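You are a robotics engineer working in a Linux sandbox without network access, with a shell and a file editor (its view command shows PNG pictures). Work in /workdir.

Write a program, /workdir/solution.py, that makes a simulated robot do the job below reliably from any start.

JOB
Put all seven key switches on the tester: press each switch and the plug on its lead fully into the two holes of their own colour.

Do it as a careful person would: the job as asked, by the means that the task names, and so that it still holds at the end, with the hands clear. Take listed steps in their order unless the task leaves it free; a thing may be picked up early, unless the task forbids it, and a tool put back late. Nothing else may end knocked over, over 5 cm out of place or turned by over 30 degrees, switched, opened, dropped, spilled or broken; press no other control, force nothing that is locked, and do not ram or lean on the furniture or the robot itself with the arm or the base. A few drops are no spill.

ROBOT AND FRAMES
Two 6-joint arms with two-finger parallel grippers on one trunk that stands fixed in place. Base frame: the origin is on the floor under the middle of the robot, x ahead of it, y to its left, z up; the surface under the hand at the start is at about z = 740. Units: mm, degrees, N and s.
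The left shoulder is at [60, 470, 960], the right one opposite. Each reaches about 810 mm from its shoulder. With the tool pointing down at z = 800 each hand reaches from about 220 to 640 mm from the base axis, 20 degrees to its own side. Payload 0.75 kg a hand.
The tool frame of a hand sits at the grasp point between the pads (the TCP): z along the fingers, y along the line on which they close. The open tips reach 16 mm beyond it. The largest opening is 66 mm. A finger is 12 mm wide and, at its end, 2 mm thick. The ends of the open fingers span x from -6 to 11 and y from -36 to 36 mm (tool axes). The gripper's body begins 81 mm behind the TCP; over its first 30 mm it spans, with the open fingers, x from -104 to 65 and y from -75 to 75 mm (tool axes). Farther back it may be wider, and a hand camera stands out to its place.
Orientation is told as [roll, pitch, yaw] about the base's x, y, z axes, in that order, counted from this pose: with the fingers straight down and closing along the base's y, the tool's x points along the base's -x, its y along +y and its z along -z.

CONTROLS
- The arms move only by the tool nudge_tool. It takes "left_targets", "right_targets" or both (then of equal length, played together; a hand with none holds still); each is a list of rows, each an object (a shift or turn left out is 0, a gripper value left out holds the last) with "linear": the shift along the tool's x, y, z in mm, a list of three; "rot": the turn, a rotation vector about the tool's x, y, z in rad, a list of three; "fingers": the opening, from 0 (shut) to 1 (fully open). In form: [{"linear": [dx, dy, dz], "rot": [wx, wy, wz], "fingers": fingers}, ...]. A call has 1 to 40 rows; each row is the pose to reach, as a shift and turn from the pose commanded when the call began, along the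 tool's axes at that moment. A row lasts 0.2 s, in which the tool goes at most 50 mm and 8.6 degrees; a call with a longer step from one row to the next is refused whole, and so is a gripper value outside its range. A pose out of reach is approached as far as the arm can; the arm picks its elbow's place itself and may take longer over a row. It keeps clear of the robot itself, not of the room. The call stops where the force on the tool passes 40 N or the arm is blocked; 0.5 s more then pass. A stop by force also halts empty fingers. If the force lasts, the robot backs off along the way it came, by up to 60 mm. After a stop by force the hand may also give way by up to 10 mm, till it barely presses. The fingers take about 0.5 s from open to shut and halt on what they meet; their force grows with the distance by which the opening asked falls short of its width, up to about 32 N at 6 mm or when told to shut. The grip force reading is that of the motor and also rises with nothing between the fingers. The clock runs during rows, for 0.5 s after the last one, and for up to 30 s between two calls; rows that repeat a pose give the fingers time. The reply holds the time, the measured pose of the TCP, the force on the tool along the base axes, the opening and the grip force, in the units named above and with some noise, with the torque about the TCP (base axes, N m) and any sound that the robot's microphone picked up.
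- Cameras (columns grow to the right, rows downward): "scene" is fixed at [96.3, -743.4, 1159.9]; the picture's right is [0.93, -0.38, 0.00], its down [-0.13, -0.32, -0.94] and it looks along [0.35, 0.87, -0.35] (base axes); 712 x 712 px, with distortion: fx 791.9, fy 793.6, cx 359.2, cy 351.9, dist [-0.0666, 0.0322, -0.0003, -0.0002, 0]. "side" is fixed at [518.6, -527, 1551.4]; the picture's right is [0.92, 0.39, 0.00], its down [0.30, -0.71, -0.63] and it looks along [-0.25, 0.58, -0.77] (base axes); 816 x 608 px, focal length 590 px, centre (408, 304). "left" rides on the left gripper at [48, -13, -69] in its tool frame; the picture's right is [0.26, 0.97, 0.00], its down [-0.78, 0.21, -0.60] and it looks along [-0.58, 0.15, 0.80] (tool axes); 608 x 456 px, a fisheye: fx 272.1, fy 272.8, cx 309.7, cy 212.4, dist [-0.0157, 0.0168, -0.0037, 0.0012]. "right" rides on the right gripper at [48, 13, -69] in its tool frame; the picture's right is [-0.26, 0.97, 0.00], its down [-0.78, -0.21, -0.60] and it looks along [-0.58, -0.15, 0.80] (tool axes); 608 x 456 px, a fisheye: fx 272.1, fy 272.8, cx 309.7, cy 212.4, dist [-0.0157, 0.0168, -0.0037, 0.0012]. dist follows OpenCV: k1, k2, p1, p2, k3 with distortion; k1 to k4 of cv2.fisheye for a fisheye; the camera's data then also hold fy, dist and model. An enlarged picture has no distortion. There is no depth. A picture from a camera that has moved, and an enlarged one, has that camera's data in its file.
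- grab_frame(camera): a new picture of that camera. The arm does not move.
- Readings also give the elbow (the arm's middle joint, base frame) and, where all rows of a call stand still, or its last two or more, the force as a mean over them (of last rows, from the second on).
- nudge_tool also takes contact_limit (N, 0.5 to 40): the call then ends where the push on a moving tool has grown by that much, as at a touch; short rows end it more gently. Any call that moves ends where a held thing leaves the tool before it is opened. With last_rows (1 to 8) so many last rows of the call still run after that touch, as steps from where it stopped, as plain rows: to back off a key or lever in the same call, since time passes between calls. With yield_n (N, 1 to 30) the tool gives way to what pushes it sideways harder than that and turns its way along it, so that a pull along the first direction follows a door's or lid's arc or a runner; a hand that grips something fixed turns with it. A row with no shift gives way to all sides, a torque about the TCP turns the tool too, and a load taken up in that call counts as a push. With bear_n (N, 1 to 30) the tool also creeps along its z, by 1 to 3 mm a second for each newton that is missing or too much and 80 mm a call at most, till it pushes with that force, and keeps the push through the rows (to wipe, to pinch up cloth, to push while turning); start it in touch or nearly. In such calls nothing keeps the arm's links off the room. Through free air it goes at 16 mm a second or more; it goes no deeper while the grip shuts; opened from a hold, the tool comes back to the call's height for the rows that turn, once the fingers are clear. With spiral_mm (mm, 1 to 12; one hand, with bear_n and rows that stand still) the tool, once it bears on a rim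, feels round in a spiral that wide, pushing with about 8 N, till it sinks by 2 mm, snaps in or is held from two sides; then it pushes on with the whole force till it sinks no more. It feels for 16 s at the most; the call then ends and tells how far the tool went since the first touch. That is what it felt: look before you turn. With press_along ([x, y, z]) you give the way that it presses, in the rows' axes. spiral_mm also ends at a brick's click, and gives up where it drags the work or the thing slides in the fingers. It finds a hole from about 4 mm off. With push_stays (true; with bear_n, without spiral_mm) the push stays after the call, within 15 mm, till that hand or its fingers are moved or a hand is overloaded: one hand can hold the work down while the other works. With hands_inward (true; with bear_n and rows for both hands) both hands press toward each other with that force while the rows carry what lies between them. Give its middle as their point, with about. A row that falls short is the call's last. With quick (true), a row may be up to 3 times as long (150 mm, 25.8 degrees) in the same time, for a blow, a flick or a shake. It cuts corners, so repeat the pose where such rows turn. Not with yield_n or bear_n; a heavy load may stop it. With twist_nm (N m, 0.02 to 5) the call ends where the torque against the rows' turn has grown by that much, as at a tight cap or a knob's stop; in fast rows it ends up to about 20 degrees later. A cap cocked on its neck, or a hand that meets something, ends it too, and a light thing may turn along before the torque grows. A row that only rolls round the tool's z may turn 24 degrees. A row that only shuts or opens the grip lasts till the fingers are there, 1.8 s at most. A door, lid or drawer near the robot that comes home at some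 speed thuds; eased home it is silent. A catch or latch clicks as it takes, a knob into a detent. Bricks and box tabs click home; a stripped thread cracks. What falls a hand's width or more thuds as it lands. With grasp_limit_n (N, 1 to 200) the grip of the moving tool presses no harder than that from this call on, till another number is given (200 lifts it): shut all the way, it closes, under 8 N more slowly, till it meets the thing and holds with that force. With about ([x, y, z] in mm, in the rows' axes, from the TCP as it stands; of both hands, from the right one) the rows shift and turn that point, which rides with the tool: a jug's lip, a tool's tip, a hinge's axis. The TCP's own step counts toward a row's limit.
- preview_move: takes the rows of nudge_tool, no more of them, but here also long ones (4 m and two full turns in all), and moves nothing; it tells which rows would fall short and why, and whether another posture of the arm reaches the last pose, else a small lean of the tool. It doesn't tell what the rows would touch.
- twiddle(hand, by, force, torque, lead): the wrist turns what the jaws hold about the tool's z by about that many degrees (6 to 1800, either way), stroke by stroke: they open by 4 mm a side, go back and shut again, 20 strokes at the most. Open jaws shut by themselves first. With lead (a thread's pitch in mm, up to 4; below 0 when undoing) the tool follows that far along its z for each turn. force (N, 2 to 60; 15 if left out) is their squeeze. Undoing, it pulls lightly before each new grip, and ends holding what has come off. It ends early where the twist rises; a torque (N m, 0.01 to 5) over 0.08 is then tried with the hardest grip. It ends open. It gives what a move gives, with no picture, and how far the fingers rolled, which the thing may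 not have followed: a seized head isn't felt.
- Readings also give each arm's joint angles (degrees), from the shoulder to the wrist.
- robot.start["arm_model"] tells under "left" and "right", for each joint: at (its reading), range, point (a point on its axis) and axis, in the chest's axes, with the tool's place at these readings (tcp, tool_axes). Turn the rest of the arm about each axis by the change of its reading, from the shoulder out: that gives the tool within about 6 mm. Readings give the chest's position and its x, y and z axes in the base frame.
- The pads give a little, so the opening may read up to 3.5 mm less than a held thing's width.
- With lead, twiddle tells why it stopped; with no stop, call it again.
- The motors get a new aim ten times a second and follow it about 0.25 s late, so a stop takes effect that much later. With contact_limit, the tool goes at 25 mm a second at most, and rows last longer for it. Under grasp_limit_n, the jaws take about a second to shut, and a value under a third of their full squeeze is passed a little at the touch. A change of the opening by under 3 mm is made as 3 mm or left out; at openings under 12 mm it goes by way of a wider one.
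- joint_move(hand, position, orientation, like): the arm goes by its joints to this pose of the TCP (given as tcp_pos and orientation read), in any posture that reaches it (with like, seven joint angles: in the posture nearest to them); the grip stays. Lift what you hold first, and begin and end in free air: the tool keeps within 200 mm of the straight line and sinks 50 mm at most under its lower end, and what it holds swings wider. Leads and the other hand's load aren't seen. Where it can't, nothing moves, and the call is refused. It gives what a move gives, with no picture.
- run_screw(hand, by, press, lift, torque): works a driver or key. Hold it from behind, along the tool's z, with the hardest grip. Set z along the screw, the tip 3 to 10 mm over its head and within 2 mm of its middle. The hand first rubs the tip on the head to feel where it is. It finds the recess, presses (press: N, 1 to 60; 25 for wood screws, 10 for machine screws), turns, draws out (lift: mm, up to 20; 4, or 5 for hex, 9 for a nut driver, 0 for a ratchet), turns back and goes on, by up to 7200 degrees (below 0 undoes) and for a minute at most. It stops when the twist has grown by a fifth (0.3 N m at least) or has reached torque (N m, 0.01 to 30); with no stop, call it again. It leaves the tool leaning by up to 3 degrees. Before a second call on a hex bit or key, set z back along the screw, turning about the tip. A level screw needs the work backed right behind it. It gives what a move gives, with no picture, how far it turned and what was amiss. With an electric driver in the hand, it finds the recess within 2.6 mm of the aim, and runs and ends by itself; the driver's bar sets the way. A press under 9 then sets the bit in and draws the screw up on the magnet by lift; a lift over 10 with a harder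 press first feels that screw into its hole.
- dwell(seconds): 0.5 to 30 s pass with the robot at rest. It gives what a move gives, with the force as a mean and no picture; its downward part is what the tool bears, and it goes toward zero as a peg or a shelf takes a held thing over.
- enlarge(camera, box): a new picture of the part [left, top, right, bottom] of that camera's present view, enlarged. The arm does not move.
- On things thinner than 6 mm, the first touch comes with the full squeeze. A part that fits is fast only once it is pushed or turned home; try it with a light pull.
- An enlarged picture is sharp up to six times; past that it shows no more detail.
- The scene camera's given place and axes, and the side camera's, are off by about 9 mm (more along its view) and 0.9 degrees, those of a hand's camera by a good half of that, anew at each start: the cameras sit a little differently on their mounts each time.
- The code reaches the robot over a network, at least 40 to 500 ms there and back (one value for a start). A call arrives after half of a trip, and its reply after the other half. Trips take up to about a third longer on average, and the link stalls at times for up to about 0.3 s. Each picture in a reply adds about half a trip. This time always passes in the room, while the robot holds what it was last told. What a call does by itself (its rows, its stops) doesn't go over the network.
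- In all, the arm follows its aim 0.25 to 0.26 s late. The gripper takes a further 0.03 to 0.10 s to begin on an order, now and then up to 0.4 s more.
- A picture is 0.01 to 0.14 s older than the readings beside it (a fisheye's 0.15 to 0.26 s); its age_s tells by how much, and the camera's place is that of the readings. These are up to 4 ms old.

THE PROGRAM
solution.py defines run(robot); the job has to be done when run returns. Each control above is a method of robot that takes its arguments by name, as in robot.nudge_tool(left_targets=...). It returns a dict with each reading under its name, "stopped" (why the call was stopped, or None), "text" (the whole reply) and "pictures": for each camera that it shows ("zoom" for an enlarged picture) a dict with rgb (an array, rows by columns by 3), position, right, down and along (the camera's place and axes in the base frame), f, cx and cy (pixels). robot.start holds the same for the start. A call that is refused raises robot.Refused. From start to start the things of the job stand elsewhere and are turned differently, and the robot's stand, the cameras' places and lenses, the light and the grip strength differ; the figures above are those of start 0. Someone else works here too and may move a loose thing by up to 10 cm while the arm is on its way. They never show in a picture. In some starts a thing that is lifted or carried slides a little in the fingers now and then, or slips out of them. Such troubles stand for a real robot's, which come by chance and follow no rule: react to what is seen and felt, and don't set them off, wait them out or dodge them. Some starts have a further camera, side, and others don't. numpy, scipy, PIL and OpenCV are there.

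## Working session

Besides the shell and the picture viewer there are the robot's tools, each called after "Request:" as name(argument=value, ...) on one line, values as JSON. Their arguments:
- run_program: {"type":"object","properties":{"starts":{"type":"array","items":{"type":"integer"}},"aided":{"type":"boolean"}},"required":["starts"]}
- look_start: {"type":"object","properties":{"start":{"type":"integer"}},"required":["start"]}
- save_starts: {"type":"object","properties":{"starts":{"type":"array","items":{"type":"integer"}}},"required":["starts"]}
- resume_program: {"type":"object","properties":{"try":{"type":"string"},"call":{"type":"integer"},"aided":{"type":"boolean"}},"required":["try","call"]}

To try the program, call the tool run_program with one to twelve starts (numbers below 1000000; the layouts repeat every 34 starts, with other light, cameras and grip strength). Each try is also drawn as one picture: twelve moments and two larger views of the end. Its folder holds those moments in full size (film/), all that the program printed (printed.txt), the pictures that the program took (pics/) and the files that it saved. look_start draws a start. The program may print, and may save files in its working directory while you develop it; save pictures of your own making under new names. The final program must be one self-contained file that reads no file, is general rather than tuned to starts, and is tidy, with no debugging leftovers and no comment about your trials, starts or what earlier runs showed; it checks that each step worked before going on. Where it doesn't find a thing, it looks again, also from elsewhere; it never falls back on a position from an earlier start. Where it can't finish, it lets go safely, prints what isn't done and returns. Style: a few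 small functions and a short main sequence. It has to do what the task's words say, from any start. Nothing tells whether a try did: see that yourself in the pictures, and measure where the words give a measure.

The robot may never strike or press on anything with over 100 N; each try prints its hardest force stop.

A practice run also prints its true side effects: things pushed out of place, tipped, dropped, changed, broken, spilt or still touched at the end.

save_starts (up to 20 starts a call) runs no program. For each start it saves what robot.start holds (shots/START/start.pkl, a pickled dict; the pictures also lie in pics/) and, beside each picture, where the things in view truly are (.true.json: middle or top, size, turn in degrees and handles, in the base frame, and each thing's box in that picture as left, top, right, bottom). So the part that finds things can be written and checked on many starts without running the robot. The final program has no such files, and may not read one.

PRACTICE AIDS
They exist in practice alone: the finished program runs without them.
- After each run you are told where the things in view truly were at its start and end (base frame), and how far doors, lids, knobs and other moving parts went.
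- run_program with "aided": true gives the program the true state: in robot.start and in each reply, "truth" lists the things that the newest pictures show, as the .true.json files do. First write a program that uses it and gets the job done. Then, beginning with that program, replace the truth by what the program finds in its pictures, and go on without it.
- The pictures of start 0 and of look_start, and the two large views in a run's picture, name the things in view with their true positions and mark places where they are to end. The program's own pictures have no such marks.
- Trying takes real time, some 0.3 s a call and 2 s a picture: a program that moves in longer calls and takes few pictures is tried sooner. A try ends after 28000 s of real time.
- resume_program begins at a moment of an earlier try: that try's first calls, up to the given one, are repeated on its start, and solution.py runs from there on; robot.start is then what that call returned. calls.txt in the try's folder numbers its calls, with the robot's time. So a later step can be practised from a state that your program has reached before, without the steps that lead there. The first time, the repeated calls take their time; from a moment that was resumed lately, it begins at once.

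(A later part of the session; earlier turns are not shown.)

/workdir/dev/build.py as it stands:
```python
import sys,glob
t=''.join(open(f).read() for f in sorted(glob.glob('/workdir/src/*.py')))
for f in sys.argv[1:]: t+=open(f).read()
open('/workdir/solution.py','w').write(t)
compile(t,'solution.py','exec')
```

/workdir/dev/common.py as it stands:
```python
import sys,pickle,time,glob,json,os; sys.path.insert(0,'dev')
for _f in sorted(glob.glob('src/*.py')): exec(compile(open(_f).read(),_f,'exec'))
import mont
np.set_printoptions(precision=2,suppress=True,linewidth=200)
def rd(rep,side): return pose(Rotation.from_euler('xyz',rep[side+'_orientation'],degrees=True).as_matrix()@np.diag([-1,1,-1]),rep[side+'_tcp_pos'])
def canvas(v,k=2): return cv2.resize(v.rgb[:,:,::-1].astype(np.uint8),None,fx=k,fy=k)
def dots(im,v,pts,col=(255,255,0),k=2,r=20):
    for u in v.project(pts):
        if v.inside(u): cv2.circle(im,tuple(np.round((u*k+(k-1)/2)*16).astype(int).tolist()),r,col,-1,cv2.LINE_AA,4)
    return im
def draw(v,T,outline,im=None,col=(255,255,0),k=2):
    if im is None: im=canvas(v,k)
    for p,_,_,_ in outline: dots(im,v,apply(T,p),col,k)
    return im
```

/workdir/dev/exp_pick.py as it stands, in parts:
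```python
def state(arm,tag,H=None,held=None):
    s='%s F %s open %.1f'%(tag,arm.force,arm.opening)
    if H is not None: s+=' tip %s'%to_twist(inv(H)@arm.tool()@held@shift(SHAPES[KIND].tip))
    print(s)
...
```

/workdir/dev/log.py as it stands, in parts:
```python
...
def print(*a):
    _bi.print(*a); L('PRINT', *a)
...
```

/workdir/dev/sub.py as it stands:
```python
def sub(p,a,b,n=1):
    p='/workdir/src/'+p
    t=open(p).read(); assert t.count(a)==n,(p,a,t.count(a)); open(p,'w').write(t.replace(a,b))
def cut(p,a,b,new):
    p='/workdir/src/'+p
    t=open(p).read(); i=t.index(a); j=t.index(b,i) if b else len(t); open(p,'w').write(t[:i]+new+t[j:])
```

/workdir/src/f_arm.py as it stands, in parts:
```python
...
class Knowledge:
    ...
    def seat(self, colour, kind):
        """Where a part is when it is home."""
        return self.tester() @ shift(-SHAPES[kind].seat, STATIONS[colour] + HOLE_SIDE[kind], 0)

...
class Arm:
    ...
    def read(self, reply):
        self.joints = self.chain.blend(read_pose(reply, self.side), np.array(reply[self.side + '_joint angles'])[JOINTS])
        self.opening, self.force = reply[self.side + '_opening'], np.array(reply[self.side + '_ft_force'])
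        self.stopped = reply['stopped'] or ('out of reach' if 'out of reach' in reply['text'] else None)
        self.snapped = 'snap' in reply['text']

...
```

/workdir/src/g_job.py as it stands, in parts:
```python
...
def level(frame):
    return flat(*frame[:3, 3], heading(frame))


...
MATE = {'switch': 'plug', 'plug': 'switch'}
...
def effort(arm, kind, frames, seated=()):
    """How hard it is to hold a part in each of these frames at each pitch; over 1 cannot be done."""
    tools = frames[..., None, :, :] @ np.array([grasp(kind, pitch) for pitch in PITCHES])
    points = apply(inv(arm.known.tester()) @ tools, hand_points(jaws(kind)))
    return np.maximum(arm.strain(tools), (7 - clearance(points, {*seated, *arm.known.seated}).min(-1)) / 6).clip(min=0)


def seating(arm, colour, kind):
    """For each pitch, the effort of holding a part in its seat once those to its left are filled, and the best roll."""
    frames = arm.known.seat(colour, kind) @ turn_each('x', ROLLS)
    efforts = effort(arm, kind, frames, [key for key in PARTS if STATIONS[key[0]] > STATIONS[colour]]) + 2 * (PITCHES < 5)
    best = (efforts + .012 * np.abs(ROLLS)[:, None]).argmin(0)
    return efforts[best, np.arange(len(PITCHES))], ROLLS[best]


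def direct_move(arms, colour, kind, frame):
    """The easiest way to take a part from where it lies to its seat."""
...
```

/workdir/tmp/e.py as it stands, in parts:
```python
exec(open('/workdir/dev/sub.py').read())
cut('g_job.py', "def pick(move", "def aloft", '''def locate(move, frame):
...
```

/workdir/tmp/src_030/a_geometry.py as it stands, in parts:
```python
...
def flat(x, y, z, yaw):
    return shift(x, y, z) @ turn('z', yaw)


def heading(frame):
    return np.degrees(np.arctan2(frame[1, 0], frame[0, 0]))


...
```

```bash
cd /workdir && cat src/e_parts.py src/f_arm.py
```

```text
# ---------------------------------------------------------------- switches and plugs
# A part's frame lies in the middle of its coloured body, with x toward its tip.

class Shape:
    """A rounded box with round pieces (from x, radius, to x, radius, look) on its axis."""

    def __init__(self, half, bevel, rounds):
        self.half, self.bevel, self.rounds = np.array(half), bevel, rounds
        self.seat, self.tip = rounds[-1][0], rounds[-1][2]
        self.box = np.array([(rounds[0][0], *-self.half[1:]), (self.seat, *self.half[1:])])

    def contains(self, points):
        inside = norm(np.maximum(np.abs(points) - self.half + self.bevel, 0), axis=-1) < self.bevel
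        x, radius = points[..., 0], np.hypot(points[..., 1], points[..., 2])
        for x0, r0, x1, r1, _ in self.rounds:
            inside |= (x > x0) & (x < x1) & (radius < np.interp(x, (x0, x1), (r0, r1)))
        return inside

    def hides(self, points, eye):
        return self.contains(points[:, None] + np.arange(1, 50)[:, None] * unit(eye - points)[:, None]).any(1)

    def box_rims(self, eye):
        core, axes = self.half - self.bevel, np.eye(3)
        for i, j, k in ((0, 1, 2), (1, 2, 0), (2, 0, 1)):
            for a, b in ((-1, -1), (-1, 1), (1, -1), (1, 1)):
                if (a * eye[j] > self.half[j]) != (b * eye[k] > self.half[k]):
                    diagonal = a * axes[j] + b * axes[k]
                    outward = unit(np.cross(axes[i], eye - diagonal * core))
                    outward *= np.sign(outward @ diagonal)
                    middle = diagonal * core + self.bevel * outward
                    points = along(middle - axes[i] * core, middle + axes[i] * core, int(core[i]) + 2, .06)
                    yield points, 0 * points + axes[i], 0 * points + outward, 'body'

    def round_rims(self, eye):
        toward, distance = np.arctan2(eye[2], eye[1]), np.hypot(eye[1], eye[2])
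        for x0, r0, x1, r1, look in self.rounds:
            graze = np.arccos(np.clip((r0 + (r1 - r0) * (eye[0] - x0) / (x1 - x0)) / distance, -1, 1))
            for angle in (toward - graze, toward + graze):
                outward = np.array([0, np.cos(angle), np.sin(angle)])
                points = along([x0, 0, 0] + r0 * outward, [x1, 0, 0] + r1 * outward, int(x1 - x0) // 2 + 1, .15)
                yield points, 0 * points + unit(points[-1] - points[0]), 0 * points + outward, look
            if look == 'relief' and eye[0] < x1 or look == 'metal':
                facing = look == 'metal' and eye[0] > x1
                angles = toward + (np.pi + (np.pi - graze) * np.linspace(-.6, .6, 7) if facing
                                   else graze * np.linspace(-.6, .6, 7))
                ring = np.c_[0 * angles, np.cos(angles), np.sin(angles)]
                yield ([x1, 0, 0] + (r1 - (look == 'metal') * .6) * ring, np.cross(ring, [1, 0, 0]),
                       0 * ring + [1, 0, 0], look)

    def rims(self, eye):
        """The visible silhouettes of the pieces: points, tangents, outward directions and look."""
        for points, tangents, outward, look in (*self.box_rims(eye), *self.round_rims(eye)):
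            seen = ~self.hides(points + .5 * outward, eye)
            if seen.any():
                yield points[seen], tangents[seen], outward[seen], look


SHAPES = {'switch': Shape((11, 10, 10), 1.5, [(-18, 2.8, -11, 4, 'relief'), (11, 8.65, 22.3, 8.65, 'collar'),
                                             (22.3, 9.2, 25, 9.2, 'nut'), (25, 6.3, 38, 6.3, 'metal')]),
          'plug': Shape((14, 6.5, 6.5), 1.5, [(-22, 2.8, -14, 4, 'relief'), (14, 2.85, 24, 2.85, 'metal')])}
PARTS = {(colour, kind) for colour in STATIONS for kind in SHAPES}


def part_outline(view, frame, colour, kind):
    """The edges that a part shows at that pose (part to camera)."""
    tint = view.tint(colour)

    def brighter(inner, outer):
        return np.log((sample(view.value, inner) + 10) / (sample(view.value, outer) + 10))

    def body(inner, outer):
        if colour == 'white':
            return sample(view.grey, inner) * ramp(np.abs(brighter(inner, outer)), .05, .4)
        other = np.maximum(1 - sample(tint, outer), .6 * ramp(np.abs(brighter(inner, outer)), .1, .5))
        return np.maximum(sample(tint, inner), ramp(sample(view.value, inner), 225, 250)) * other

    judges = {'body': body,
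              'relief': lambda inner, outer: .7 * ramp(-brighter(inner, outer), .1, .6) * (1 - sample(tint, inner)),
              'collar': lambda inner, outer: .6 * ramp(brighter(inner, outer), .05, .5) * sample(view.grey, inner),
              'metal': lambda inner, outer: .4 * ramp(np.abs(brighter(inner, outer)), .05, .5)}
    return [(p, t, o, judges[look]) for p, t, o, look in SHAPES[kind].rims(inv(frame)[:3, 3]) if look in judges]


def part_score(view, poses, colour, kind):
    """How well a part explains its colour's patch, its lead and its pale nose at each pose (part to camera)."""
    shape, tint, axes = SHAPES[kind], view.tint(colour), np.eye(3)
    eyes, total, length = inv(poses)[:, :3, 3], 0, 1e-6

    def seen(image, points):
        return sample(image, view.project(apply(poses, points)))

    for i, j, k in ((0, 1, 2), (1, 2, 0), (2, 0, 1)):
        for a, b in ((-1, -1), (-1, 1), (1, -1), (1, 1)):
            rim = shape.half[i] * ((a * eyes[:, j] > shape.half[j]) != (b * eyes[:, k] > shape.half[k]))
            if rim.any():
                diagonal = a * axes[j] + b * axes[k]
                points = (diagonal + np.array([[-.7], [0], [.7]]) * axes[i]) * shape.half
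                total += rim * (seen(tint, points - 2.2 * diagonal) - seen(tint, points + 1.8 * diagonal)).mean(1)
                length += rim
    end = shape.half[0]
    fan = [(-end - d, y * (.5 + d / 24), -.1 * d) for d in (12, 17, 22) for y in np.linspace(-7.5, 7.5, 11)]
    across = seen(tint, fan).reshape(-1, 3, 11)
    lead = (across[..., 3:-3] - np.maximum(across[..., :-6], across[..., 6:])).max(2).mean(1)
    nose = seen(view.pallor, [(end + d, 0, shape.rounds[1][1]) for d in (4, 6, 8)]).mean(1)
    contrast = np.log((nose + 30) / (seen(view.value, [(-end - d, 0, 1) for d in (3, 5)]).mean(1) + 30))
    return total / length + .25 * lead + .15 * np.clip(contrast, -1, 1) - .1 * seen(tint, [(shape.tip + 3, 0, 0)])[:, 0]


def lying_parts(view, camera, colour, ground, free):
    """Ways to read this colour's patches on the free points of a 2 mm grid as parts: (kind, score, pose)."""
    eye = inv(camera)
    patch = cv2.blur(sample(view.tint(colour), view.project(apply(eye, ground))) * free, (6, 6))
    patch = cv2.GaussianBlur(patch, (0, 0), 1.5)
    grid = from_twist([(x, y, 0, 0, 0, a) for a in range(0, 360, 15) for x in (-6, -2, 2, 6) for y in (-6, -2, 2, 6)])
    for _ in range(8 if colour == 'white' else 4):
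        spot = ground.reshape(-1, 3)[patch.argmax()]
        if patch.max() < .35:
            break
        patch[norm(ground - spot, axis=-1) < 18] = 0
        for kind, shape in SHAPES.items():
            def score(poses):
                return part_score(view, eye @ poses, colour, kind)

            poses = shift(*spot[:2], TABLE + shape.half[2]) @ grid
            ratings = score(poses)
            turned = poses[:, :3, 0] @ poses[ratings.argmax(), :3, 0] < .6
            for first in (ratings.argmax(), (ratings * turned).argmax()):
                if ratings[first] > .5:
                    best, rating = search(score, poses[first], (2.5, 2.5, 0, 0, 0, 10), 3, 100)
                    yield kind, rating, best


# ---------------------------------------------------------------- the arms

JOINTS = [0, 1, 3, 4, 5, 6]
DOWN = pose(np.diag([-1., 1., -1.]))
OPEN, WRIST, STRETCH = 66., 200., 606.
LEANS = turn_each('y', np.arange(25))
STIFFNESS = np.array([2.8, 7., 7.3, 1.27, 3.5, .6])


class Trouble(Exception):
    """A step did not work out; the job may be taken up again from what is seen."""


def hand(yaw, pitch, roll=0.):
    """A hand that leans forward by pitch, toward the heading yaw."""
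    return turn('ZXY', [yaw, roll, -pitch]) @ DOWN


def read_pose(reply, side):
    return shift(*reply[side + '_tcp_pos']) @ turn('xyz', reply[side + '_orientation']) @ DOWN


class Chain:
    """The kinematics of one arm, with joints in degrees."""

    def __init__(self, start, side):
        model, chest = start['arm_model'][side], pose(np.array(start['chest axes']).T, start['chest position'])
        self.zero, self.limits = np.array(model['at'])[JOINTS], np.array(model['range'])[JOINTS]
        self.points = apply(chest, np.array(model['point'])[JOINTS])
        self.axes = unit(np.array(model['axis'])[JOINTS] @ chest[:3, :3].T)
        self.end = chest @ pose(Rotation.from_matrix(np.array(model['tool_axes']).T).as_matrix(), model['tcp'])

    def links(self, joints):
        frames = [np.eye(4)]
        for axis, point, angle in zip(self.axes, self.points, np.radians(joints - self.zero)):
            rotation = cv2.Rodrigues(axis * angle)[0]
            frames.append(frames[-1] @ pose(rotation, point - rotation @ point))
        return np.array(frames[1:])

    def forward(self, joints):
        return self.links(joints)[-1] @ self.end

    def jacobian(self, joints):
        """The tool's motion (mm and degrees, base axes) for a degree of each joint, and its pose."""
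        links = self.links(joints)
        tool, axes = links[-1] @ self.end, (links[:, :3, :3] @ self.axes[..., None])[..., 0]
        arms = tool[:3, 3] - apply(links, self.points[:, None])[:, 0]
        return np.vstack([np.radians(np.cross(axes, arms)).T, axes.T]), tool

    def misses(self, target, joints, weight):
        slopes, tool = self.jacobian(joints)
        weights = np.array([1, 1, 1, weight, weight, weight])
        twist = np.degrees(cv2.Rodrigues(target[:3, :3] @ tool[:3, :3].T)[0].ravel())
        return slopes * weights[:, None], np.r_[target[:3, 3] - tool[:3, 3], twist] * weights

    def blend(self, target, joints):
        """The joints that best agree with the rounded readings of both the tool and the joints."""
        slopes, miss = self.misses(target, joints, 2.)
        return joints + np.linalg.solve(slopes.T @ slopes + 4 * np.eye(6), slopes.T @ miss)

    def inverse(self, target, joints):
        for _ in range(40):
            slopes, miss = self.misses(target, joints, 3.)
            if np.abs(miss).max() < .01:
                break
            step = np.linalg.solve(slopes.T @ slopes + .01 * np.eye(6), slopes.T @ miss)
            joints = np.clip(joints + step * min(1, 15 / np.abs(step).max()), *self.limits.T)
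        return joints


class Knowledge:
    """What both arms know: the seated parts, each with its move; the moves still to be checked; the piece of table
    that is sure to be there; and a Kalman filter for the tester's place (x, y, yaw) and for how far each arm is from its readings.

    An arm's errors are six offsets of its joints, six more that change with its posture, and a twist of the hand.
    """

    FIRST = {'left': 3, 'right': 21}
    SAG = np.array([.08, .15, .15, .15, .15, .15])

    def __init__(self):
        errors = np.r_[1.2, .7, .8, 2.5, 2.2, 2.2, self.SAG, 1, 1, 1, .5, .5, .5]
        self.state, self.cover = np.r_[480., np.zeros(38)], np.diag(np.r_[30, 30, 5, errors, errors] ** 2)
        self.seated, self.unchecked, self.table = {}, [], None
        self.tried, self.wider = defaultdict(list), defaultdict(float)

    def tester(self, state=None):
        x, y, yaw = (self.state if state is None else state)[:3]
        return flat(x, y, TABLE + HOLE_HEIGHT, yaw)

    def seat(self, colour, kind):
        """Where a part is when it is home."""
        return self.tester() @ shift(-SHAPES[kind].seat, STATIONS[colour] + HOLE_SIDE[kind], 0)

    def doubt_tester(self, distance):
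        self.cover[:3, :3] += np.diag(np.square([distance, distance, distance / 6]))

    def fade(self, side, travel):
        """Forget part of the errors that change with the posture, after the joints have turned so far."""
        part, kept = self.FIRST[side] + np.arange(6, 12), np.ones(len(self.state))
        kept[part] = np.exp(-min(travel + .5, 40) / 40)
        self.state, self.cover = self.state * kept, self.cover * kept * kept[:, None]
        self.cover[part, part] += self.SAG ** 2 * (1 - kept[part] ** 2)

    @staticmethod
    def slopes(predict, state):
        back = inv(predict(state))
        return np.array([to_twist(back @ predict(state + step)) for step in 1e-3 * np.eye(len(state))]).T / 1e-3

    def expect(self, predict):
        slopes = self.slopes(predict, self.state)
        return predict(self.state), slopes @ self.cover @ slopes.T

    def learn(self, predict, fit):
        """Take in a measured pose; a great surprise means that the tester may have been pushed."""
        expected, cover = self.expect(predict)
        miss, state = to_twist(inv(expected) @ fit.pose), self.state
        self.doubt_tester(3 if miss @ inv(cover + fit.cover) @ miss > 60 else .1)
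        for _ in range(2):
            slopes = self.slopes(predict, state)
            gain = self.cover @ slopes.T @ inv(slopes @ self.cover @ slopes.T + fit.cover)
            state = self.state + gain @ (to_twist(inv(predict(state)) @ fit.pose) + slopes @ (state - self.state))
        self.state, self.cover = state, self.cover - gain @ slopes @ self.cover


class Arm:
    """One arm with its camera.  Its poses are true ones; friction and sag are made up for, joint by joint."""

    def __init__(self, robot, side, known):
        self.robot, self.side, self.known = robot, side, known
        self.chain, self.lens = Chain(robot.start, side), View(robot.start['pictures'][side])
        self.nominal = inv(read_pose(robot.start, side)) @ self.lens.given
        self.mount = inv(fit_fingers(self.lens, self.nominal, OPEN).pose)
        self.lags = np.array([[-.15, -2.6, -.55, -.1, -.1, -.1], [.15, -.35, .05, .1, .1, .1]])
        self.aim, self.kind, self.held, self.shunned = None, None, None, defaultdict(float)
        self.read(robot.start)
        self.first = self.sighted = self.joints

    def read(self, reply):
        self.joints = self.chain.blend(read_pose(reply, self.side), np.array(reply[self.side + '_joint angles'])[JOINTS])
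        self.opening, self.force = reply[self.side + '_opening'], np.array(reply[self.side + '_ft_force'])
        self.stopped = reply['stopped'] or ('out of reach' if 'out of reach' in reply['text'] else None)
        self.snapped = 'snap' in reply['text']

    def errors(self, state=None):
        """What is to be added to the joints' readings, and the true tool in the axes of the modelled one."""
        offsets, sag, twist = (self.known.state if state is None else state)[Knowledge.FIRST[self.side]:][:18].reshape(3, 6)
        return offsets + sag, from_twist(twist)

    def tool(self, state=None):
        offsets, flange = self.errors(state)
        return self.chain.forward(self.joints + offsets) @ flange

    def camera(self, state=None):
        return self.tool(state) @ self.mount

    def joints_for(self, target, near=None):
        offsets, flange = self.errors()
        return self.chain.inverse(target @ inv(flange), (self.joints if near is None else near) + offsets) - offsets

    def wrist(self, tools):
        return tools[..., :3, 3] - WRIST * tools[..., :3, 2] - self.chain.points[1]

    def wrist_angles(self, tools):
        """Roughly how far the wrist is from being straight, and how far the hand is twisted, in degrees."""
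        wrist = self.wrist(tools)
        reach, out = norm(wrist, axis=-1), unit(wrist * [1, 1, 0])
        slope = (np.arcsin(wrist[..., 2] / reach) - np.arccos(np.minimum(reach / STRETCH, 1)))[..., None]
        down = (tools[..., :3, 2] * (out * np.sin(slope) - [0, 0, 1] * np.cos(slope))).sum(-1)
        aside = np.abs(np.cross(out, tools[..., :3, 2])[..., 2])
        return (np.degrees(np.where(down > 0, np.hypot(down, aside), aside + down)),
                np.degrees(np.arccos(np.clip(np.cross(out, tools[..., :3, 1])[..., 2], -1, 1))))

    def strain(self, tools):
        """How near each low pose is to a stretched arm, a straight wrist, a joint's stop or the robot's
        platform; over 1 is too near."""
        wrist, (bend, twist) = self.wrist(tools), self.wrist_angles(tools)
        room = tools[..., 0, 3] - np.maximum(241 + 85 * tools[..., 0, 2], 206 + 36 * np.abs(tools[..., 0, 1]))
        return np.max([(norm(wrist, axis=-1) - 485) / 100, (32 - bend) / 22, (twist - 90) / 55,
                       (140 - wrist[..., 0]) / 70, (45 - room) / 30], 0)

    def drawn_in(self, tool, reach=590):
        """The nearest pose in which neither the arm nor the wrist is stretched straight."""
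        options = tool @ LEANS
        tool = options[np.argmax(np.minimum(self.wrist_angles(options)[0], 10))]
        wrist = self.wrist(tool)
        spare = np.sqrt(max(reach ** 2 - wrist[2] ** 2, 0)) - norm(wrist[:2])
        return shift(*unit(wrist[:2]) * min(spare, 0)) @ tool

    def anchor(self, joints):
        """Give the arm an absolute command, from which all later rows are counted."""
        self.aim, command = None, self.chain.forward(joints + self.lags.mean(0))
        angles = Rotation.from_matrix((command @ DOWN)[:3, :3]).as_euler('xyz', degrees=True)
        try:
            self.read(self.robot.joint_move(hand=self.side, position=command[:3, 3].tolist(),
                                            orientation=angles.tolist(), like=np.insert(joints, 2, 0).tolist()))
        except self.robot.Refused:
            upward = [dict(linear=(25 * self.tool()[2, :3]).tolist())]
            self.read(self.robot.nudge_tool(**{self.side + '_targets': upward}))
            raise
        self.aim = joints + self.lags.mean(0)

    def send(self, aims, opening=None):
        """Play these aims of the joints, a row each."""
        if self.aim is None:
            self.anchor(self.joints)
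        poses = [self.chain.forward(self.aim)]
        for aim in aims:
            poses += between(poses[-1], self.chain.forward(aim), 45, 8)
        self.aim = None
        for first in range(1, len(poses), 40):
            twists = [to_twist(inv(poses[first - 1]) @ frame) for frame in poses[first:first + 40]]
            rows = [dict(linear=twist[:3].tolist(), rot=np.radians(twist[3:]).tolist(),
                         **({} if opening is None else {'fingers': opening / OPEN})) for twist in twists]
            self.read(self.robot.nudge_tool(**{self.side + '_targets': rows}))
            if self.stopped:
                raise Trouble(f'the {self.side} arm was stopped: {self.stopped}')
        self.aim = aims[-1]

    def follow(self, *waypoints, opening=None, pace=25):
        """Go straight from waypoint to waypoint, then ease the joints so that they do not creep."""
        path, here = [self.joints], self.tool()
        for target in waypoints:
            for frame in between(here, target, pace, 5):
                path.append(self.joints_for(self.drawn_in(frame), path[-1]))
            here = target
        ways = np.clip(np.diff(path, axis=0) / .03, -1, 1)
        aims = path[1:] + self.lags.mean(0) + ways * (self.lags[1] - self.lags[0]) / 2
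        self.send([*aims, aims[-1], aims[-1], path[-1] + self.lags.mean(0)], opening)
        short = np.clip(path[-1] - self.joints, -.5, .5)
        self.lags += [.1, .4, .2, 0, 0, 0] * short * [ways[-1] < -.99, ways[-1] > .99]
        self.lags[1] = np.maximum(self.lags[1], self.lags[0])

    def press(self, target, point, force):
        """Head for the target with the joints wound up so far that they exert this force at the point."""
        joints = self.joints_for(target)
        slopes, tool = self.chain.jacobian(joints + self.errors()[0])
        torques = (np.degrees(slopes[:3]).T @ force + slopes[3:].T @ np.cross(point - tool[:3, 3], force)) / 1000
        way = np.clip((joints - self.joints) / .1, -1, 1)
        self.ease(joints + self.lags.mean(0) + way * (self.lags[1] - self.lags[0]) / 2 + torques / STIFFNESS)

    def ease(self, aim=None):
        """Take the joints' aims slowly to these, or else to where the arm bears on nothing."""
        aim = self.joints + self.lags.mean(0) if aim is None else aim
        self.send([*np.linspace(aim if self.aim is None else self.aim, aim, 5)[1:], aim, aim])

    def grip(self, opening):
        self.send([self.joints + self.lags.mean(0)] * 4, opening)

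    def look(self, points, margin=8):
        """An enlarged picture of the region that holds these points."""
        pixels = self.lens.project(apply(inv(self.camera()), points))
        size = np.array(self.lens.value.shape[::-1])
        low = np.clip(pixels.min(0) - margin, 0, size - 60)
        high = np.clip(pixels.max(0) + margin, low + 60, size)
        view = View(self.robot.enlarge(camera=self.side, box=[int(v) for v in (*low, *high)])['pictures']['zoom'])
        self.joints = self.chain.inverse(view.given @ inv(self.nominal), self.joints)
        return view

    def in_sight(self, points, others=()):
        """Which points neither a finger nor one of these parts, given as (kind, pose), hides from the camera."""
        hidden = [behind_box(SHAPES[kind].box, frame, points, self.camera()[:3, 3], 1) for kind, frame in others]
        return ~np.any([hidden_by_fingers(apply(inv(self.tool()), points), self.mount[:3, 3], self.opening), *hidden], 0)

    def sight_tester(self, view, least=8):
        """Correct what is known of arm and tester from the panels in this picture, if they fit; returns the fit."""
        known = self.known
        known.fade(self.side, norm(self.joints - self.sighted))
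        self.sighted = self.joints

        def predict(state):
            return inv(self.camera(state)) @ known.tester(state)

        prior, cover = known.expect(predict)
        cover = 4 * cover + covariance((1.5, 1.5, 1.5, .2, .2, .2))
        parts = [(key[1], known.seat(*key)) for key in known.seated]
        parts += [] if self.held is None else [(self.kind, self.tool() @ self.held)]
        outline = restricted(tester_outline(view), lambda points: view.inside(view.project(apply(prior, points)), -40))
        outline = restricted(outline, lambda points: self.in_sight(apply(known.tester(), points), parts))
        outline = restricted(outline, lambda points: (points[:, 0] == 0) | (inv(prior)[2, 3] > PANEL['top'] + 35))
        fit = refine(view, prior, prior, cover, lambda _: outline, (12, 6, 3, 3))
        if fit.agree < .55:
            rough = search(lambda poses: tester_score(view, poses), prior, cover / 2, 10)[0]
            fit = max(fit, refine(view, rough, prior, cover, lambda _: outline, (8, 5, 3, 3)), key=lambda f: f.agree)
        if fit.agree > .45 and fit.agree * fit.count > least:
            known.learn(predict, fit)
        return fit
```

```bash
cd /workdir && cat dev/t_synth.py dev/t_path.py dev/t_plan.py dev/hooks.py dev/log.py dev/stat.sh
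```

```text
exec(open('dev/t_path.py').read().split("seed = int(sys.argv[1])")[0])
REL = defaultdict(list); T = []
for s in range(34):
    arms, parts = setup(s); t = arms[0].known.tester(); T.append(arms[0].known.state[:3].copy())
    for c in STATIONS: f = parts[c, 'switch']; REL[c].append((f[0, 3] - t[0, 3], f[1, 3] - t[1, 3], heading(f)))
T = np.array(T)
if sys.argv[1] == 'show':
    print(np.percentile(T, (0, 50, 100), axis=0))
    for c in STATIONS: print(c, np.percentile(REL[c], (0, 50, 100), axis=0).T.round().tolist())
    sys.exit()
for n in eval(sys.argv[1]):
    rng = np.random.default_rng(n); arms, _ = setup(n % 34); known = arms[0].known
    known.state[:3] = [T[rng.integers(34), k] + rng.normal(0, s) for k, s in enumerate((8, 12, 1))]; t = known.tester(); parts = {}
    for c in rng.permutation(list(STATIONS)):
        c = str(c)
        for _ in range(3000):
            x, y, yaw = [REL[c][rng.integers(34)][k] + rng.normal(0, s * (1 + _ / 200)) for k, s in enumerate((8, 8, 3))]
            f = flat(t[0, 3] + x, t[1, 3] + y, 750, np.clip(yaw, -42, 42)); ends = {'switch': f, 'plug': f @ shift(0, -52, -3.5)}; pts = footprint(ends)
            if apply(inv(t), np.c_[pts, 0 * pts[:, 0]])[:, 0].max() < -8 and f[0, 3] > 255 and all(gap(pts, o) > 14 for o in footprints(parts).values()): break
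        parts.update({(c, k): v for k, v in ends.items()})
    r = simulate(arms, parts, rng, False)
    if r[0] < 14 or len(r[2].split()) > 17: print(n, known.state[:3].round(), r, flush=True)
print(len(ALL), 'moves')
exec(open('dev/t_plan.py').read().split("if __name__")[0])
import sys
REC = []
def _send(self, aims, opening=None):
    js = np.array(aims) - self.lags.mean(0); self.joints = js[-1]; self.aim = aims[-1]
    if opening is not None: self.opening = opening or 2 * SHAPES[self._k].half[1] - 1
    REC.append((sys._getframe(2).f_code.co_name, js))
Arm.send = _send
Arm.look = lambda self, *a: None
Arm.sight_tester = lambda self, *a: Fit(np.eye(4), np.eye(6), 1, 100) if Fit._fields[0] == 'pose' else None
def fit_part(arm, view, colour, kind, prior, spread): return Fit(prior, np.eye(6), 1, 100)
def insert(move): move.arm.follow(entering(move, 10) @ inv(move.arm.held))
_jf = Arm.joints_for; MISS = []
def jf(self, target, near=None):
    j = _jf(self, target, near); o, fl = self.errors(); e = to_twist(inv(target) @ self.chain.forward(j + o) @ fl)
    MISS.append((norm(e[:3]), norm(e[3:]))); return j
Arm.joints_for = jf
_next = next_move; BAD = []; ALL = []
def next_move(arms, parts):
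    m = _next(arms, parts); a = m.arm; a._k = m.kind
    a.lags = np.zeros((2, 6)); a.held = None; a.joints = np.array([20, -20, 110, 0, 80, 20.]) * [np.sign(a.chain.points[1, 1]) * 0 + 1, 1, 1, 1, 1, 1]
    a.joints = a.joints_for(lookout(a, 170, 400, 320, 12)); REC.clear(); MISS.clear()
    perform(m, parts); a.known.unchecked.clear()
    if m.place is None: sight_station(m)
    withdraw(a)
    js = np.vstack([j for _, j in REC]); names = sum([[n] * len(j) for n, j in REC], [])
    i = js[:, 4].argmin(); k = np.abs(js[:, 3]).argmax(); jump = np.abs(np.diff(js, axis=0)).max()
    row = (js[i, 4], names[i], abs(js[k, 3]), names[k], jump, *np.max(MISS, 0), m.arm.side, m.colour, m.kind, m.pitch, parts[m.colour, m.kind][:2, 3].round(), round(heading(parts[m.colour, m.kind])), None if m.place is None else (m.place[:2, 3].round(), round(heading(m.place))))
    ALL.append(row)
    if row[0] < 9 or row[2] > 110 or jump > 25 or row[5] > 1: print('   j5 %.0f %s j4 %.0f %s jump %.0f miss %.1f %.1f' % row[:7], *row[7:])
    return m
seed = int(sys.argv[1]); ids = eval(sys.argv[2])
for s in ids:
    arms, parts = setup(s); rng = np.random.default_rng(seed * 100 + s)
    if seed: arms[0].known.state[:3] += rng.normal(0, 1, 3) * [3, 10, 1]
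    r = simulate(arms, parts, rng, False)
    if r[0] < 14: print(s, r)
print(len(ALL), 'moves; j5 percentiles', np.percentile([r[0] for r in ALL], [0, 2, 10, 50]), 'turn miss', np.percentile([r[6] for r in ALL], [90, 98, 100]))
exec(open('dev/common.py').read())
LAY = pickle.load(open('tmp/layouts.pkl', 'rb'))
def setup(s):
    ds, parts, st = LAY[s]; known = Knowledge(); known.state[:3] = st; arms = []
    for d in ds:
        a = Arm.__new__(Arm); a.__dict__.update(d); a.chain = Chain.__new__(Chain); a.chain.__dict__.update(d['chain']); a.known = known; a.shunned = defaultdict(float); arms.append(a)
    return arms, dict(parts)
def simulate(arms, parts, rng, verbose):
    known = arms[0].known; known.table = table_bounds(known, parts); out = []; worst = 0
    for _ in range(40):
        if not parts: break
        t = time.time()
        try: m = next_move(arms, {k: f @ flat(*rng.normal(0, 1, 2), 0, rng.normal(0, 2)) for k, f in parts.items()})
        except Trouble as e: out.append('TROUBLE ' + str(e)); break
        f = parts[m.colour, m.kind]
        if verbose: print('%5s %6s %6s p%d cost %.2f' % (m.arm.side, m.colour, m.kind, m.pitch, m.cost), 'from', f[:2, 3].round(), round(heading(f)), 'HOME r%d' % m.roll if m.place is None else ('to', m.place[:2, 3].round(), round(heading(m.place))), '%.1fs' % (time.time() - t))
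        if m.place is None:
            worst = max(worst, m.cost); known.seated[m.colour, m.kind] = m; del parts[m.colour, m.kind]
            if m.kind == 'switch': parts[m.colour, 'plug'] = known.seat(m.colour, 'switch') @ flat(rng.normal(-14, 7), rng.normal(-62, 6), -30.5, rng.normal(-15, 10)); out.append(m.colour[0].upper())
        else:
            out.append(m.colour[0] + ('!' if m.kind == 'plug' else '') + m.arm.side[0])
            parts[m.colour, m.kind] = m.place @ flat(*rng.normal(0, 2, 2), 0, rng.normal(-5, 4))
            parts[m.colour, MATE[m.kind]] = m.place @ beside(m.kind) @ flat(*rng.normal(0, 6, 2), 0, rng.normal(0, 8))
    return len(known.seated), round(worst, 2), ' '.join(out)
if __name__ == '__main__':
    seed = int(sys.argv[1]); ids = eval(sys.argv[2])
    for s in ids:
        arms, parts = setup(s); rng = np.random.default_rng(seed * 100 + s); t = time.time()
        if seed: arms[0].known.state[:3] += rng.normal(0, 1, 3) * [3, 10, 1]
        print(s, arms[0].known.state[:3].round(), *simulate(arms, parts, rng, len(ids) == 1), '%.0fs' % (time.time() - t), flush=True)


# ================= development hooks
import pickle as _pk, time as _tm
np.set_printoptions(precision=2, suppress=True, linewidth=200)
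_N = [0]
_refine = refine
def _draw(view, fit, outline, tag):
    im = getattr(view, 'im', None)
    if im is None:
        im = view.im = np.ascontiguousarray(view.rgb[:, :, ::-1].astype(np.uint8)); _N[0] += 1; view.n = _N[0]
    for p, _, _, _ in outline:
        for u in view.project(apply(fit.pose, p)):
            if view.inside(u): cv2.circle(im, tuple(np.round(u * 16).astype(int).tolist()), 14, (255, 0, 255), -1, cv2.LINE_AA, 4)
    view.rows = getattr(view, 'rows', 0) + 1
    cv2.putText(im, '%s %.2f %d' % (tag, fit.agree, fit.count), (4, 14 * view.rows), 0, .45, (0, 255, 255))
    cv2.imwrite('fit_%03d.jpg' % view.n, im)
def refine(view, start, prior, spread, outline, reaches):
    import sys
    fit = _refine(view, start, prior, spread, outline, reaches)
    tag = sys._getframe(1).f_code.co_name
    _draw(view, fit, outline(fit.pose), tag)
    if VERBOSE: print('   fit', view.n, tag, 'agree %.2f n %d' % (fit.agree, fit.count), 'cam move', to_twist(prior @ inv(fit.pose)), 'model move', to_twist(inv(prior) @ fit.pose))
    return fit
VERBOSE = True
def peek(robot, p, half, cam='scene'):
    c = robot.start['pictures'][cam] if cam in robot.start.get('pictures', {}) else dict(position=np.array([96.3, -743.4, 1159.9]), right=[.9267, -.3759, 0], down=[-.1302, -.3211, -.9381], along=[.3526, .8693, -.3465], f=791.9, cx=359.2, cy=351.9)
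    q = np.array([c['right'], c['down'], c['along']]) @ (np.array(p) - c['position'])
    u = q[:2] / q[2] * c['f'] + [c['cx'], c['cy']]; h = half * c['f'] / q[2]
    b = np.clip([u[0] - h, u[1] - h, u[0] + h, u[1] + h], 0, 712 if cam == 'scene' else 608)
    im = robot.enlarge(camera=cam, box=[int(x) for x in b])['pictures']['zoom']['rgb']
    _N[0] += 1; cv2.imwrite('fit_%03d.jpg' % _N[0], im[:, :, ::-1])
_send = Arm.send
_read = Arm.read
SENDLOG = False
def _r(self, reply):
    self.reply = reply; _read(self, reply)
Arm.read = _r

# ================= logging hooks
import sys as _sys, builtins as _bi
VERBOSE = False
_LOG = open('log.txt', 'w')
_ROBOT = [None]; _ARMS = []
def L(*a):
    _bi.print(*a, file=_LOG); _LOG.flush()
def print(*a):
    _bi.print(*a); L('PRINT', *a)
_CALLS = [0]
class _Wrap:
    def __init__(s, r): s._r = r
    def __getattr__(s, n):
        v = getattr(s._r, n)
        if n in ('start', 'Refused'): return v
        def call(*a, **k):
            _CALLS[0] += 1
            rep = v(*a, **k)
            _NOW[0] = rep.get('time_s', _NOW[0])
            txt = rep.get('text', '')
            if 'snap' in txt: _SN[0] = 1
            for line in txt.split('\n'):
                if 'heard' in line or 'out of reach' in line or (rep.get('stopped') and 'stopped' in line.lower()): L('      ~', _CALLS[0], line[:200])
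            return rep
        return call
_NOW = [0.]
def _P(f): return '(%.0f %.0f %.0f | %.0f)' % (*f[:3, 3], heading(f))
def _wrap(name, before=None, after=None):
    f = globals()[name]
    def g(*a, **k):
        if before: before(*a, **k)
        r = f(*a, **k)
        if after: after(r, *a, **k)
        return r
    globals()[name] = g
def _T(): return '[c%d t%.0f f%d]' % (_CALLS[0], _NOW[0], _N[0])
def _goal(m): return m.arm.known.seat(m.colour, m.kind) if m.place is None else m.place
def _mv(m, arms, parts):
    if (m.colour, m.kind) not in parts: L(_T(), 'REDO'); parts = {**parts, (m.colour, m.kind): _goal(m)}
    L(_T(), 'MOVE', m.arm.side, m.colour, m.kind, 'p%d cost %.2f' % (m.pitch, m.cost), _P(parts[m.colour, m.kind]), 'HOME' if m.place is None else 'to', _P(_goal(m)), 'roll %.0f' % m.roll)
    _pk.dump(dict(parts=parts, seated=set(arms[0].known.seated), state=arms[0].known.state, table=arms[0].known.table), open('plan_%03d.pkl' % _CALLS[0], 'wb'))
_wrap('next_move', after=_mv)
_wrap('survey', after=lambda r, arms, *a: L(_T(), 'survey', len(r), 'missing', sorted(PARTS - set(r) - set(arms[0].known.seated)), 'tester', arms[0].known.state[:3]))
_wrap('fit_part', after=lambda r, arm, view, colour, kind, prior, spread: L('    fit_part f%d' % view.n, 'agree %.2f' % r.agree, to_twist(inv(prior) @ r.pose)))
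_wrap('take', after=lambda r, m, frame: L(_T(), '  picked; opening', m.arm.opening, 'off', (grasp(m.kind, m.pitch) @ m.arm.held)[:3, 3], 'force', m.arm.force))
_wrap('carry', after=lambda r, arm, *a: L(_T(), '  carried; opening', arm.opening))
_SN = [0]
_wrap('insert', before=lambda m: _SN.__setitem__(0, 0), after=lambda r, m: L(_T(), '  inserted; snapped', bool(_SN[0])))
_wrap('shortfall', after=lambda r, m: L(_T(), '  shortfall', m.colour, m.kind, r if r is None else '%.2f' % r))
_wrap('press_home', after=lambda r, m: L(_T(), '  REPRESS', r) if _sys._getframe(2).f_code.co_name == 'inspect' else None)
_wrap('locate', after=lambda r, m, f: L(_T(), '  located; tilt %.0f' % np.degrees(np.arccos(np.abs(r[2, 1:3]).max())), 'off', to_twist(inv(f) @ r)))
_wrap('let_go', after=lambda r, arm: L(_T(), '  let go'))
for _n in ('follow', 'press'):
    def _mk(n):
        f = getattr(Arm, n)
        def g(self, *a, **k):
            fr = _sys._getframe(1); name = fr.f_code.co_name
            try: return f(self, *a, **k)
            finally:
                if name in ('go', 'push', 'pull_out'):
                    L('      c%d' % _CALLS[0], n, 'tip', tip(fr.f_locals['move']), 'F', self.force, 'op', self.opening)
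        setattr(Arm, n, g)
    _mk(_n)
_run = run
def run(robot):
    _ROBOT[0] = _Wrap(robot)
    try: _run(_ROBOT[0])
    except Exception:
        import traceback; L(traceback.format_exc()); raise
    L(_T(), 'END')
_SIGHTS = []
_learn = Knowledge.learn
def _l(self, predict, fit):
    arm = _sys._getframe(1).f_locals['self']
    before, _c = self.expect(predict); _m = to_twist(inv(before) @ fit.pose); _nis = _m @ inv(_c + fit.cover) @ _m
    if _nis > 40: L('    surprise f%d %.0f' % (_N[0], _nis), _sys._getframe(2).f_code.co_name, _m)
    _learn(self, predict, fit)
    _SIGHTS.append(dict(side=arm.side, joints=arm.joints.copy(), pose=fit.pose, cover=fit.cover, agree=fit.agree, count=fit.count, mount=arm.mount, nominal=arm.nominal, chain=arm.chain.__dict__, load=arm.held is not None, prior=before, caller=_sys._getframe(2).f_code.co_name, call=_CALLS[0]))
    _pk.dump(_SIGHTS, open('sights.pkl', 'wb'))
    if _sys._getframe(2).f_code.co_name in ('sight_held', 'sight_station'): L('    sight f%d' % _N[0], 'agree %.2f n %d' % (fit.agree, fit.count), 'tool moved', (inv(predict(self.state)) @ inv(arm.mount) - inv(before) @ inv(arm.mount))[:3, 3])
Knowledge.learn = _l
_wrap('swing', after=lambda r, m, parts: L(_T(), '  wider', m.arm.known.wider[m.colour]) if m.arm.known.wider[m.colour] else None)
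#!/bin/bash
# one short report per try
for d in "$@"; do
  echo "== $d moves $(grep -c MOVE $d/log.txt) $(grep END $d/log.txt) surprises $(grep -c surprise $d/log.txt) nosnap $(grep -c 'snapped False' $d/log.txt) repress $(grep -c REPRESS $d/log.txt) missing $(grep survey $d/log.txt | grep -vc 'missing \[\]') maxshort $(grep shortfall $d/log.txt | awk '{print $NF}' | sort -g | sed -n '1p;$p' | tr '\n' ' ')"
  grep "PRINT\|Error\|DROP" $d/log.txt | cut -c1-130 | uniq -c | head -${N:-6}
done
```

```bash
cd /workdir && python3 - <<'E'
exec(open('dev/sub.py').read())
sub('dev/t_plan.py', """        f = parts[m.colour, m.kind]
""", """        if (m.colour, m.kind) in known.seated:
            mate = (m.colour, MATE[m.kind]); d = direct_move(arms, *mate, parts[mate])
            print('   REDO', m.colour, m.arm.side, 'tester', known.state[:3].round(), 'plug', parts[mate][:2, 3].round(), round(heading(parts[mate])), 'cost %.2f' % d.cost, d.arm.side, d.pitch,
                  'seat', [round(seating(a, *mate)[0].min(), 2) for a in arms], 'pick', [round(effort(a, mate[1], level(parts[mate])).min(), 2) for a in arms])
            out.append('REDO'); parts[m.colour, 'plug'] = known.seat(m.colour, 'switch') @ flat(rng.normal(-14, 7), rng.normal(-62, 6), -30.5, rng.normal(-15, 10)); continue
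        f = parts[m.colour, m.kind]
""")
sub('dev/t_path.py', """a._k = m.kind
""", """a._k = m.kind
    if (m.colour, m.kind) in a.known.seated: return m
""")
E
(timeout 550 python3 dev/t_synth.py "range(0,24)" > tmp/syn_a.txt 2>&1 & timeout 550 python3 dev/t_synth.py "range(24,48)" > tmp/syn_b.txt 2>&1; wait); cat tmp/syn_a.txt tmp/syn_b.txt | cut -c1-220; python3 dev/t_synth.py show
```

```text
   j5 9 locate j4 107 take jump 69 miss 0.0 0.0 right purple switch 40 [ 334. -514.] 32 None
   j5 24 carry j4 113 lay_down jump 15 miss 0.0 0.0 right purple switch 40 [379.  92.] 14 (array([ 446., -410.]), 40)
443 moves
   j5 10 locate j4 101 take jump 64 miss 0.0 0.0 left orange switch 40 [345. 482.] -42 None
449 moves
[[ 405.41 -117.38  -10.  ]
 [ 496.95   -4.      2.  ]
 [ 563.    140.     12.  ]]
red [[-243.0, -123.0, -28.0], [-200.0, -89.0, -27.0], [-32.0, 6.0, 33.0]]
white [[-228.0, -112.0, 4.0], [226.0, 386.0, 456.0], [-36.0, 1.0, 37.0]]
green [[-216.0, -154.0, -51.0], [-239.0, -204.0, -18.0], [-30.0, 3.0, 35.0]]
orange [[-222.0, -116.0, -42.0], [151.0, 241.0, 321.0], [-37.0, 0.0, 34.0]]
blue [[-198.0, -96.0, -1.0], [-429.0, -330.0, -247.0], [-33.0, -2.0, 38.0]]
yellow [[-281.0, -137.0, -67.0], [-85.0, 28.0, 116.0], [-34.0, 5.0, 35.0]]
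purple [[-237.0, -138.0, -53.0], [22.0, 132.0, 185.0], [-35.0, 2.0, 34.0]]Traceback (most recent call last):
  File "<stdin>", line 2, in <module>
  File "<string>", line 3, in sub
FileNotFoundError: [Errno 2] No such file or directory: '/workdir/src/dev/t_plan.py'
```

```bash
cd /workdir && python3 - <<'E'
exec(open('dev/sub.py').read())
sub('../dev/t_plan.py', """        f = parts[m.colour, m.kind]
""", """        if (m.colour, m.kind) in known.seated:
            mate = (m.colour, MATE[m.kind]); d = direct_move(arms, *mate, parts[mate])
            print('   REDO', m.colour, m.arm.side, 'tester', known.state[:3].round(), 'plug', parts[mate][:2, 3].round(), round(heading(parts[mate])), 'cost %.2f' % d.cost, d.arm.side, d.pitch,
                  'seat', [round(seating(a, *mate)[0].min(), 2) for a in arms], 'pick', [round(effort(a, mate[1], level(parts[mate])).min(), 2) for a in arms])
            out.append('REDO'); parts[m.colour, 'plug'] = known.seat(m.colour, 'switch') @ flat(rng.normal(-14, 7), rng.normal(-62, 6), -30.5, rng.normal(-15, 10)); continue
        f = parts[m.colour, m.kind]
""")
sub('../dev/t_path.py', """a._k = m.kind
""", """a._k = m.kind
    if (m.colour, m.kind) in a.known.seated: return m
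""")
E
(timeout 570 python3 dev/t_synth.py "range(48,90)" > tmp/syn_a.txt 2>&1 & timeout 570 python3 dev/t_synth.py "range(90,132)" > tmp/syn_b.txt 2>&1; wait); cat tmp/syn_a.txt tmp/syn_b.txt | cut -c1-220
```

```text
   REDO white left tester [504. 136.  -1.] plug [482. 275.] -23 cost 1.06 left 25 seat [np.float64(0.0), np.float64(2.64)] pick [np.float64(1.06), np.float64(3.67)]
   j5 10 locate j4 103 take jump 65 miss 0.0 0.0 left purple switch 40 [323. 661.] -5 None
   j5 10 perform j4 111 perform jump 76 miss 0.0 0.0 right purple plug 35 [ 497. -322.] -22 None
   j5 10 locate j4 95 take jump 66 miss 0.0 0.0 left orange switch 40 [366. 478.] -46 None
   j5 10 locate j4 108 take jump 40 miss 0.0 0.0 left orange switch 35 [308. 435.] -48 None
   j5 9 locate j4 96 take jump 67 miss 0.0 0.0 left orange switch 40 [348. 475.] -46 None
   REDO red left tester [413. -11.  -4.] plug [397. 213.] -38 cost 1.38 left 20 seat [np.float64(0.0), np.float64(1.81)] pick [np.float64(1.38), np.float64(2.77)]
   j5 21 let_go j4 113 lay_down jump 15 miss 0.0 0.0 right purple switch 40 [367.  57.] -13 (array([ 516., -437.]), -20)
784 moves
   j5 9 locate j4 91 take jump 51 miss 0.0 0.0 left yellow switch 40 [357. 504.] -44 None
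   j5 10 locate j4 99 take jump 41 miss 0.0 0.0 right blue switch 35 [ 378. -481.] 39 None
   REDO red left tester [546.  36.   4.] plug [514. 250.] -31 cost 1.59 left 25 seat [np.float64(0.0), np.float64(2.48)] pick [np.float64(1.59), np.float64(3.66)]
   j5 9 locate j4 99 locate jump 69 miss 0.0 0.0 left purple switch 40 [301. 530.] -51 None
   j5 10 locate j4 98 take jump 35 miss 0.0 0.0 left yellow switch 40 [473. 664.] -7 None
   j5 23 locate j4 66 take jump 28 miss 0.0 0.0 left white switch 25 [312. 592.] -32 None
775 moves
```

```bash
cd /workdir && python3 dev/build.py && awk 'length>120 {print FILENAME": "FNR": "length}' src/*.py | wc -l; awk 'length>120' src/*.py; python3 -m pyflakes solution.py 2>&1 | head; python3 - <<'E'
import ast,re
t=open('/workdir/solution.py').read(); m=ast.parse(t)
names=[n.name for n in ast.walk(m) if isinstance(n,(ast.FunctionDef,ast.ClassDef))]+[x.id for n in m.body if isinstance(n,ast.Assign) for g in n.targets for x in ast.walk(g) if isinstance(x,ast.Name)]
print([n for n in set(names) if len(re.findall(r'\b'+n+r'\b',t))<2])
print(sorted([(n.end_lineno-n.lineno+1,n.name) for n in ast.walk(m) if isinstance(n,ast.FunctionDef)])[-12:])
E
du -sh runs; ls runs | tail -5
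```

```text
17
FINGER = {'heel': (8.5, 0, 15.7), 'toe': (-1.2, 0, 15.5), 'outer heel': (8.5, 1.2, 15.7), 'outer toe': (-1.2, 1.2, 15.5),
    that is sure to be there; and a Kalman filter for the tester's place (x, y, yaw) and for how far each arm is from its readings.
        self.joints = self.chain.blend(read_pose(reply, self.side), np.array(reply[self.side + '_joint angles'])[JOINTS])
        offsets, sag, twist = (self.known.state if state is None else state)[Knowledge.FIRST[self.side]:][:18].reshape(3, 6)
        return ~np.any([hidden_by_fingers(apply(inv(self.tool()), points), self.mount[:3, 3], self.opening), *hidden], 0)
    grid = np.array([(x, y, yaw) for x in range(340, 660, 8) for y in range(-260, 260, 10) for yaw in range(-18, 19, 3)])
        return restricted(part_outline(view, frame, colour, kind), lambda points: arm.in_sight(apply(camera @ frame, points)))
        pairs = [(a, b) for a in switches for b in plugs if a is missing or b is missing or norm((a[1] - b[1])[:3, 3]) > 14]
    efforts = effort(arm, kind, frames, [key for key in PARTS if STATIONS[key[0]] > STATIONS[colour]]) + 2 * (PITCHES < 5)
    lead = np.hstack([(1 - share) ** 3, 3 * share * (1 - share) ** 2, 3 * share ** 2 * (1 - share), share ** 3]) @ corners
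                             for x in np.arange(known.table[0, 0] + 60, 620, 20) for y in np.arange(*known.table[:, 1], 20)])
        gaps = np.array([gap(points, self.prints[other]) for other in self.prints if other != colour] + [gap(points, reserved)])
        costs = 1.5 * shifts + 20 * advance * (shifts >= now) + 3 * (gaps[:-1] < self.CLEAR).sum(0) + 100 * (gaps[-1] < self.CLEAR)
        return costs + sum(3 * (norm(self.frames['switch'][:, :2, 3] - spot, axis=1) < 30) for spot in known.tried[colour])
    arm.follow(*over(end, [(52, aside, 205), (0, .4 * aside, 145), (-10, 0, 75), (0, 0, end[2, 3] - TABLE + 6)], roll), pace=12)
    view = arm.look(np.vstack([block(hole(move), (0,), (-70, 70), (-30, 40)), block(frame, (-22, 12), (-14, 14), (-14, 14))]))
    """Press the held part along its hole, harder and harder, and once more after its snap; tells whether it went home."""
python3.13: No module named pyflakes
['run']
[(18, 'run'), (19, 'find_tester'), (19, 'refine'), (20, 'next_move'), (21, 'fit_fingers'), (22, 'lying_parts'), (23, 'part_score'), (23, 'sight_tester'), (24, 'insert'), (25, 'perform'), (30, 'find_edges'), (31, 'tester_outline')]
3.0G	runs
032_start46
032_start51
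032_start53
032_start58
032_start65
```

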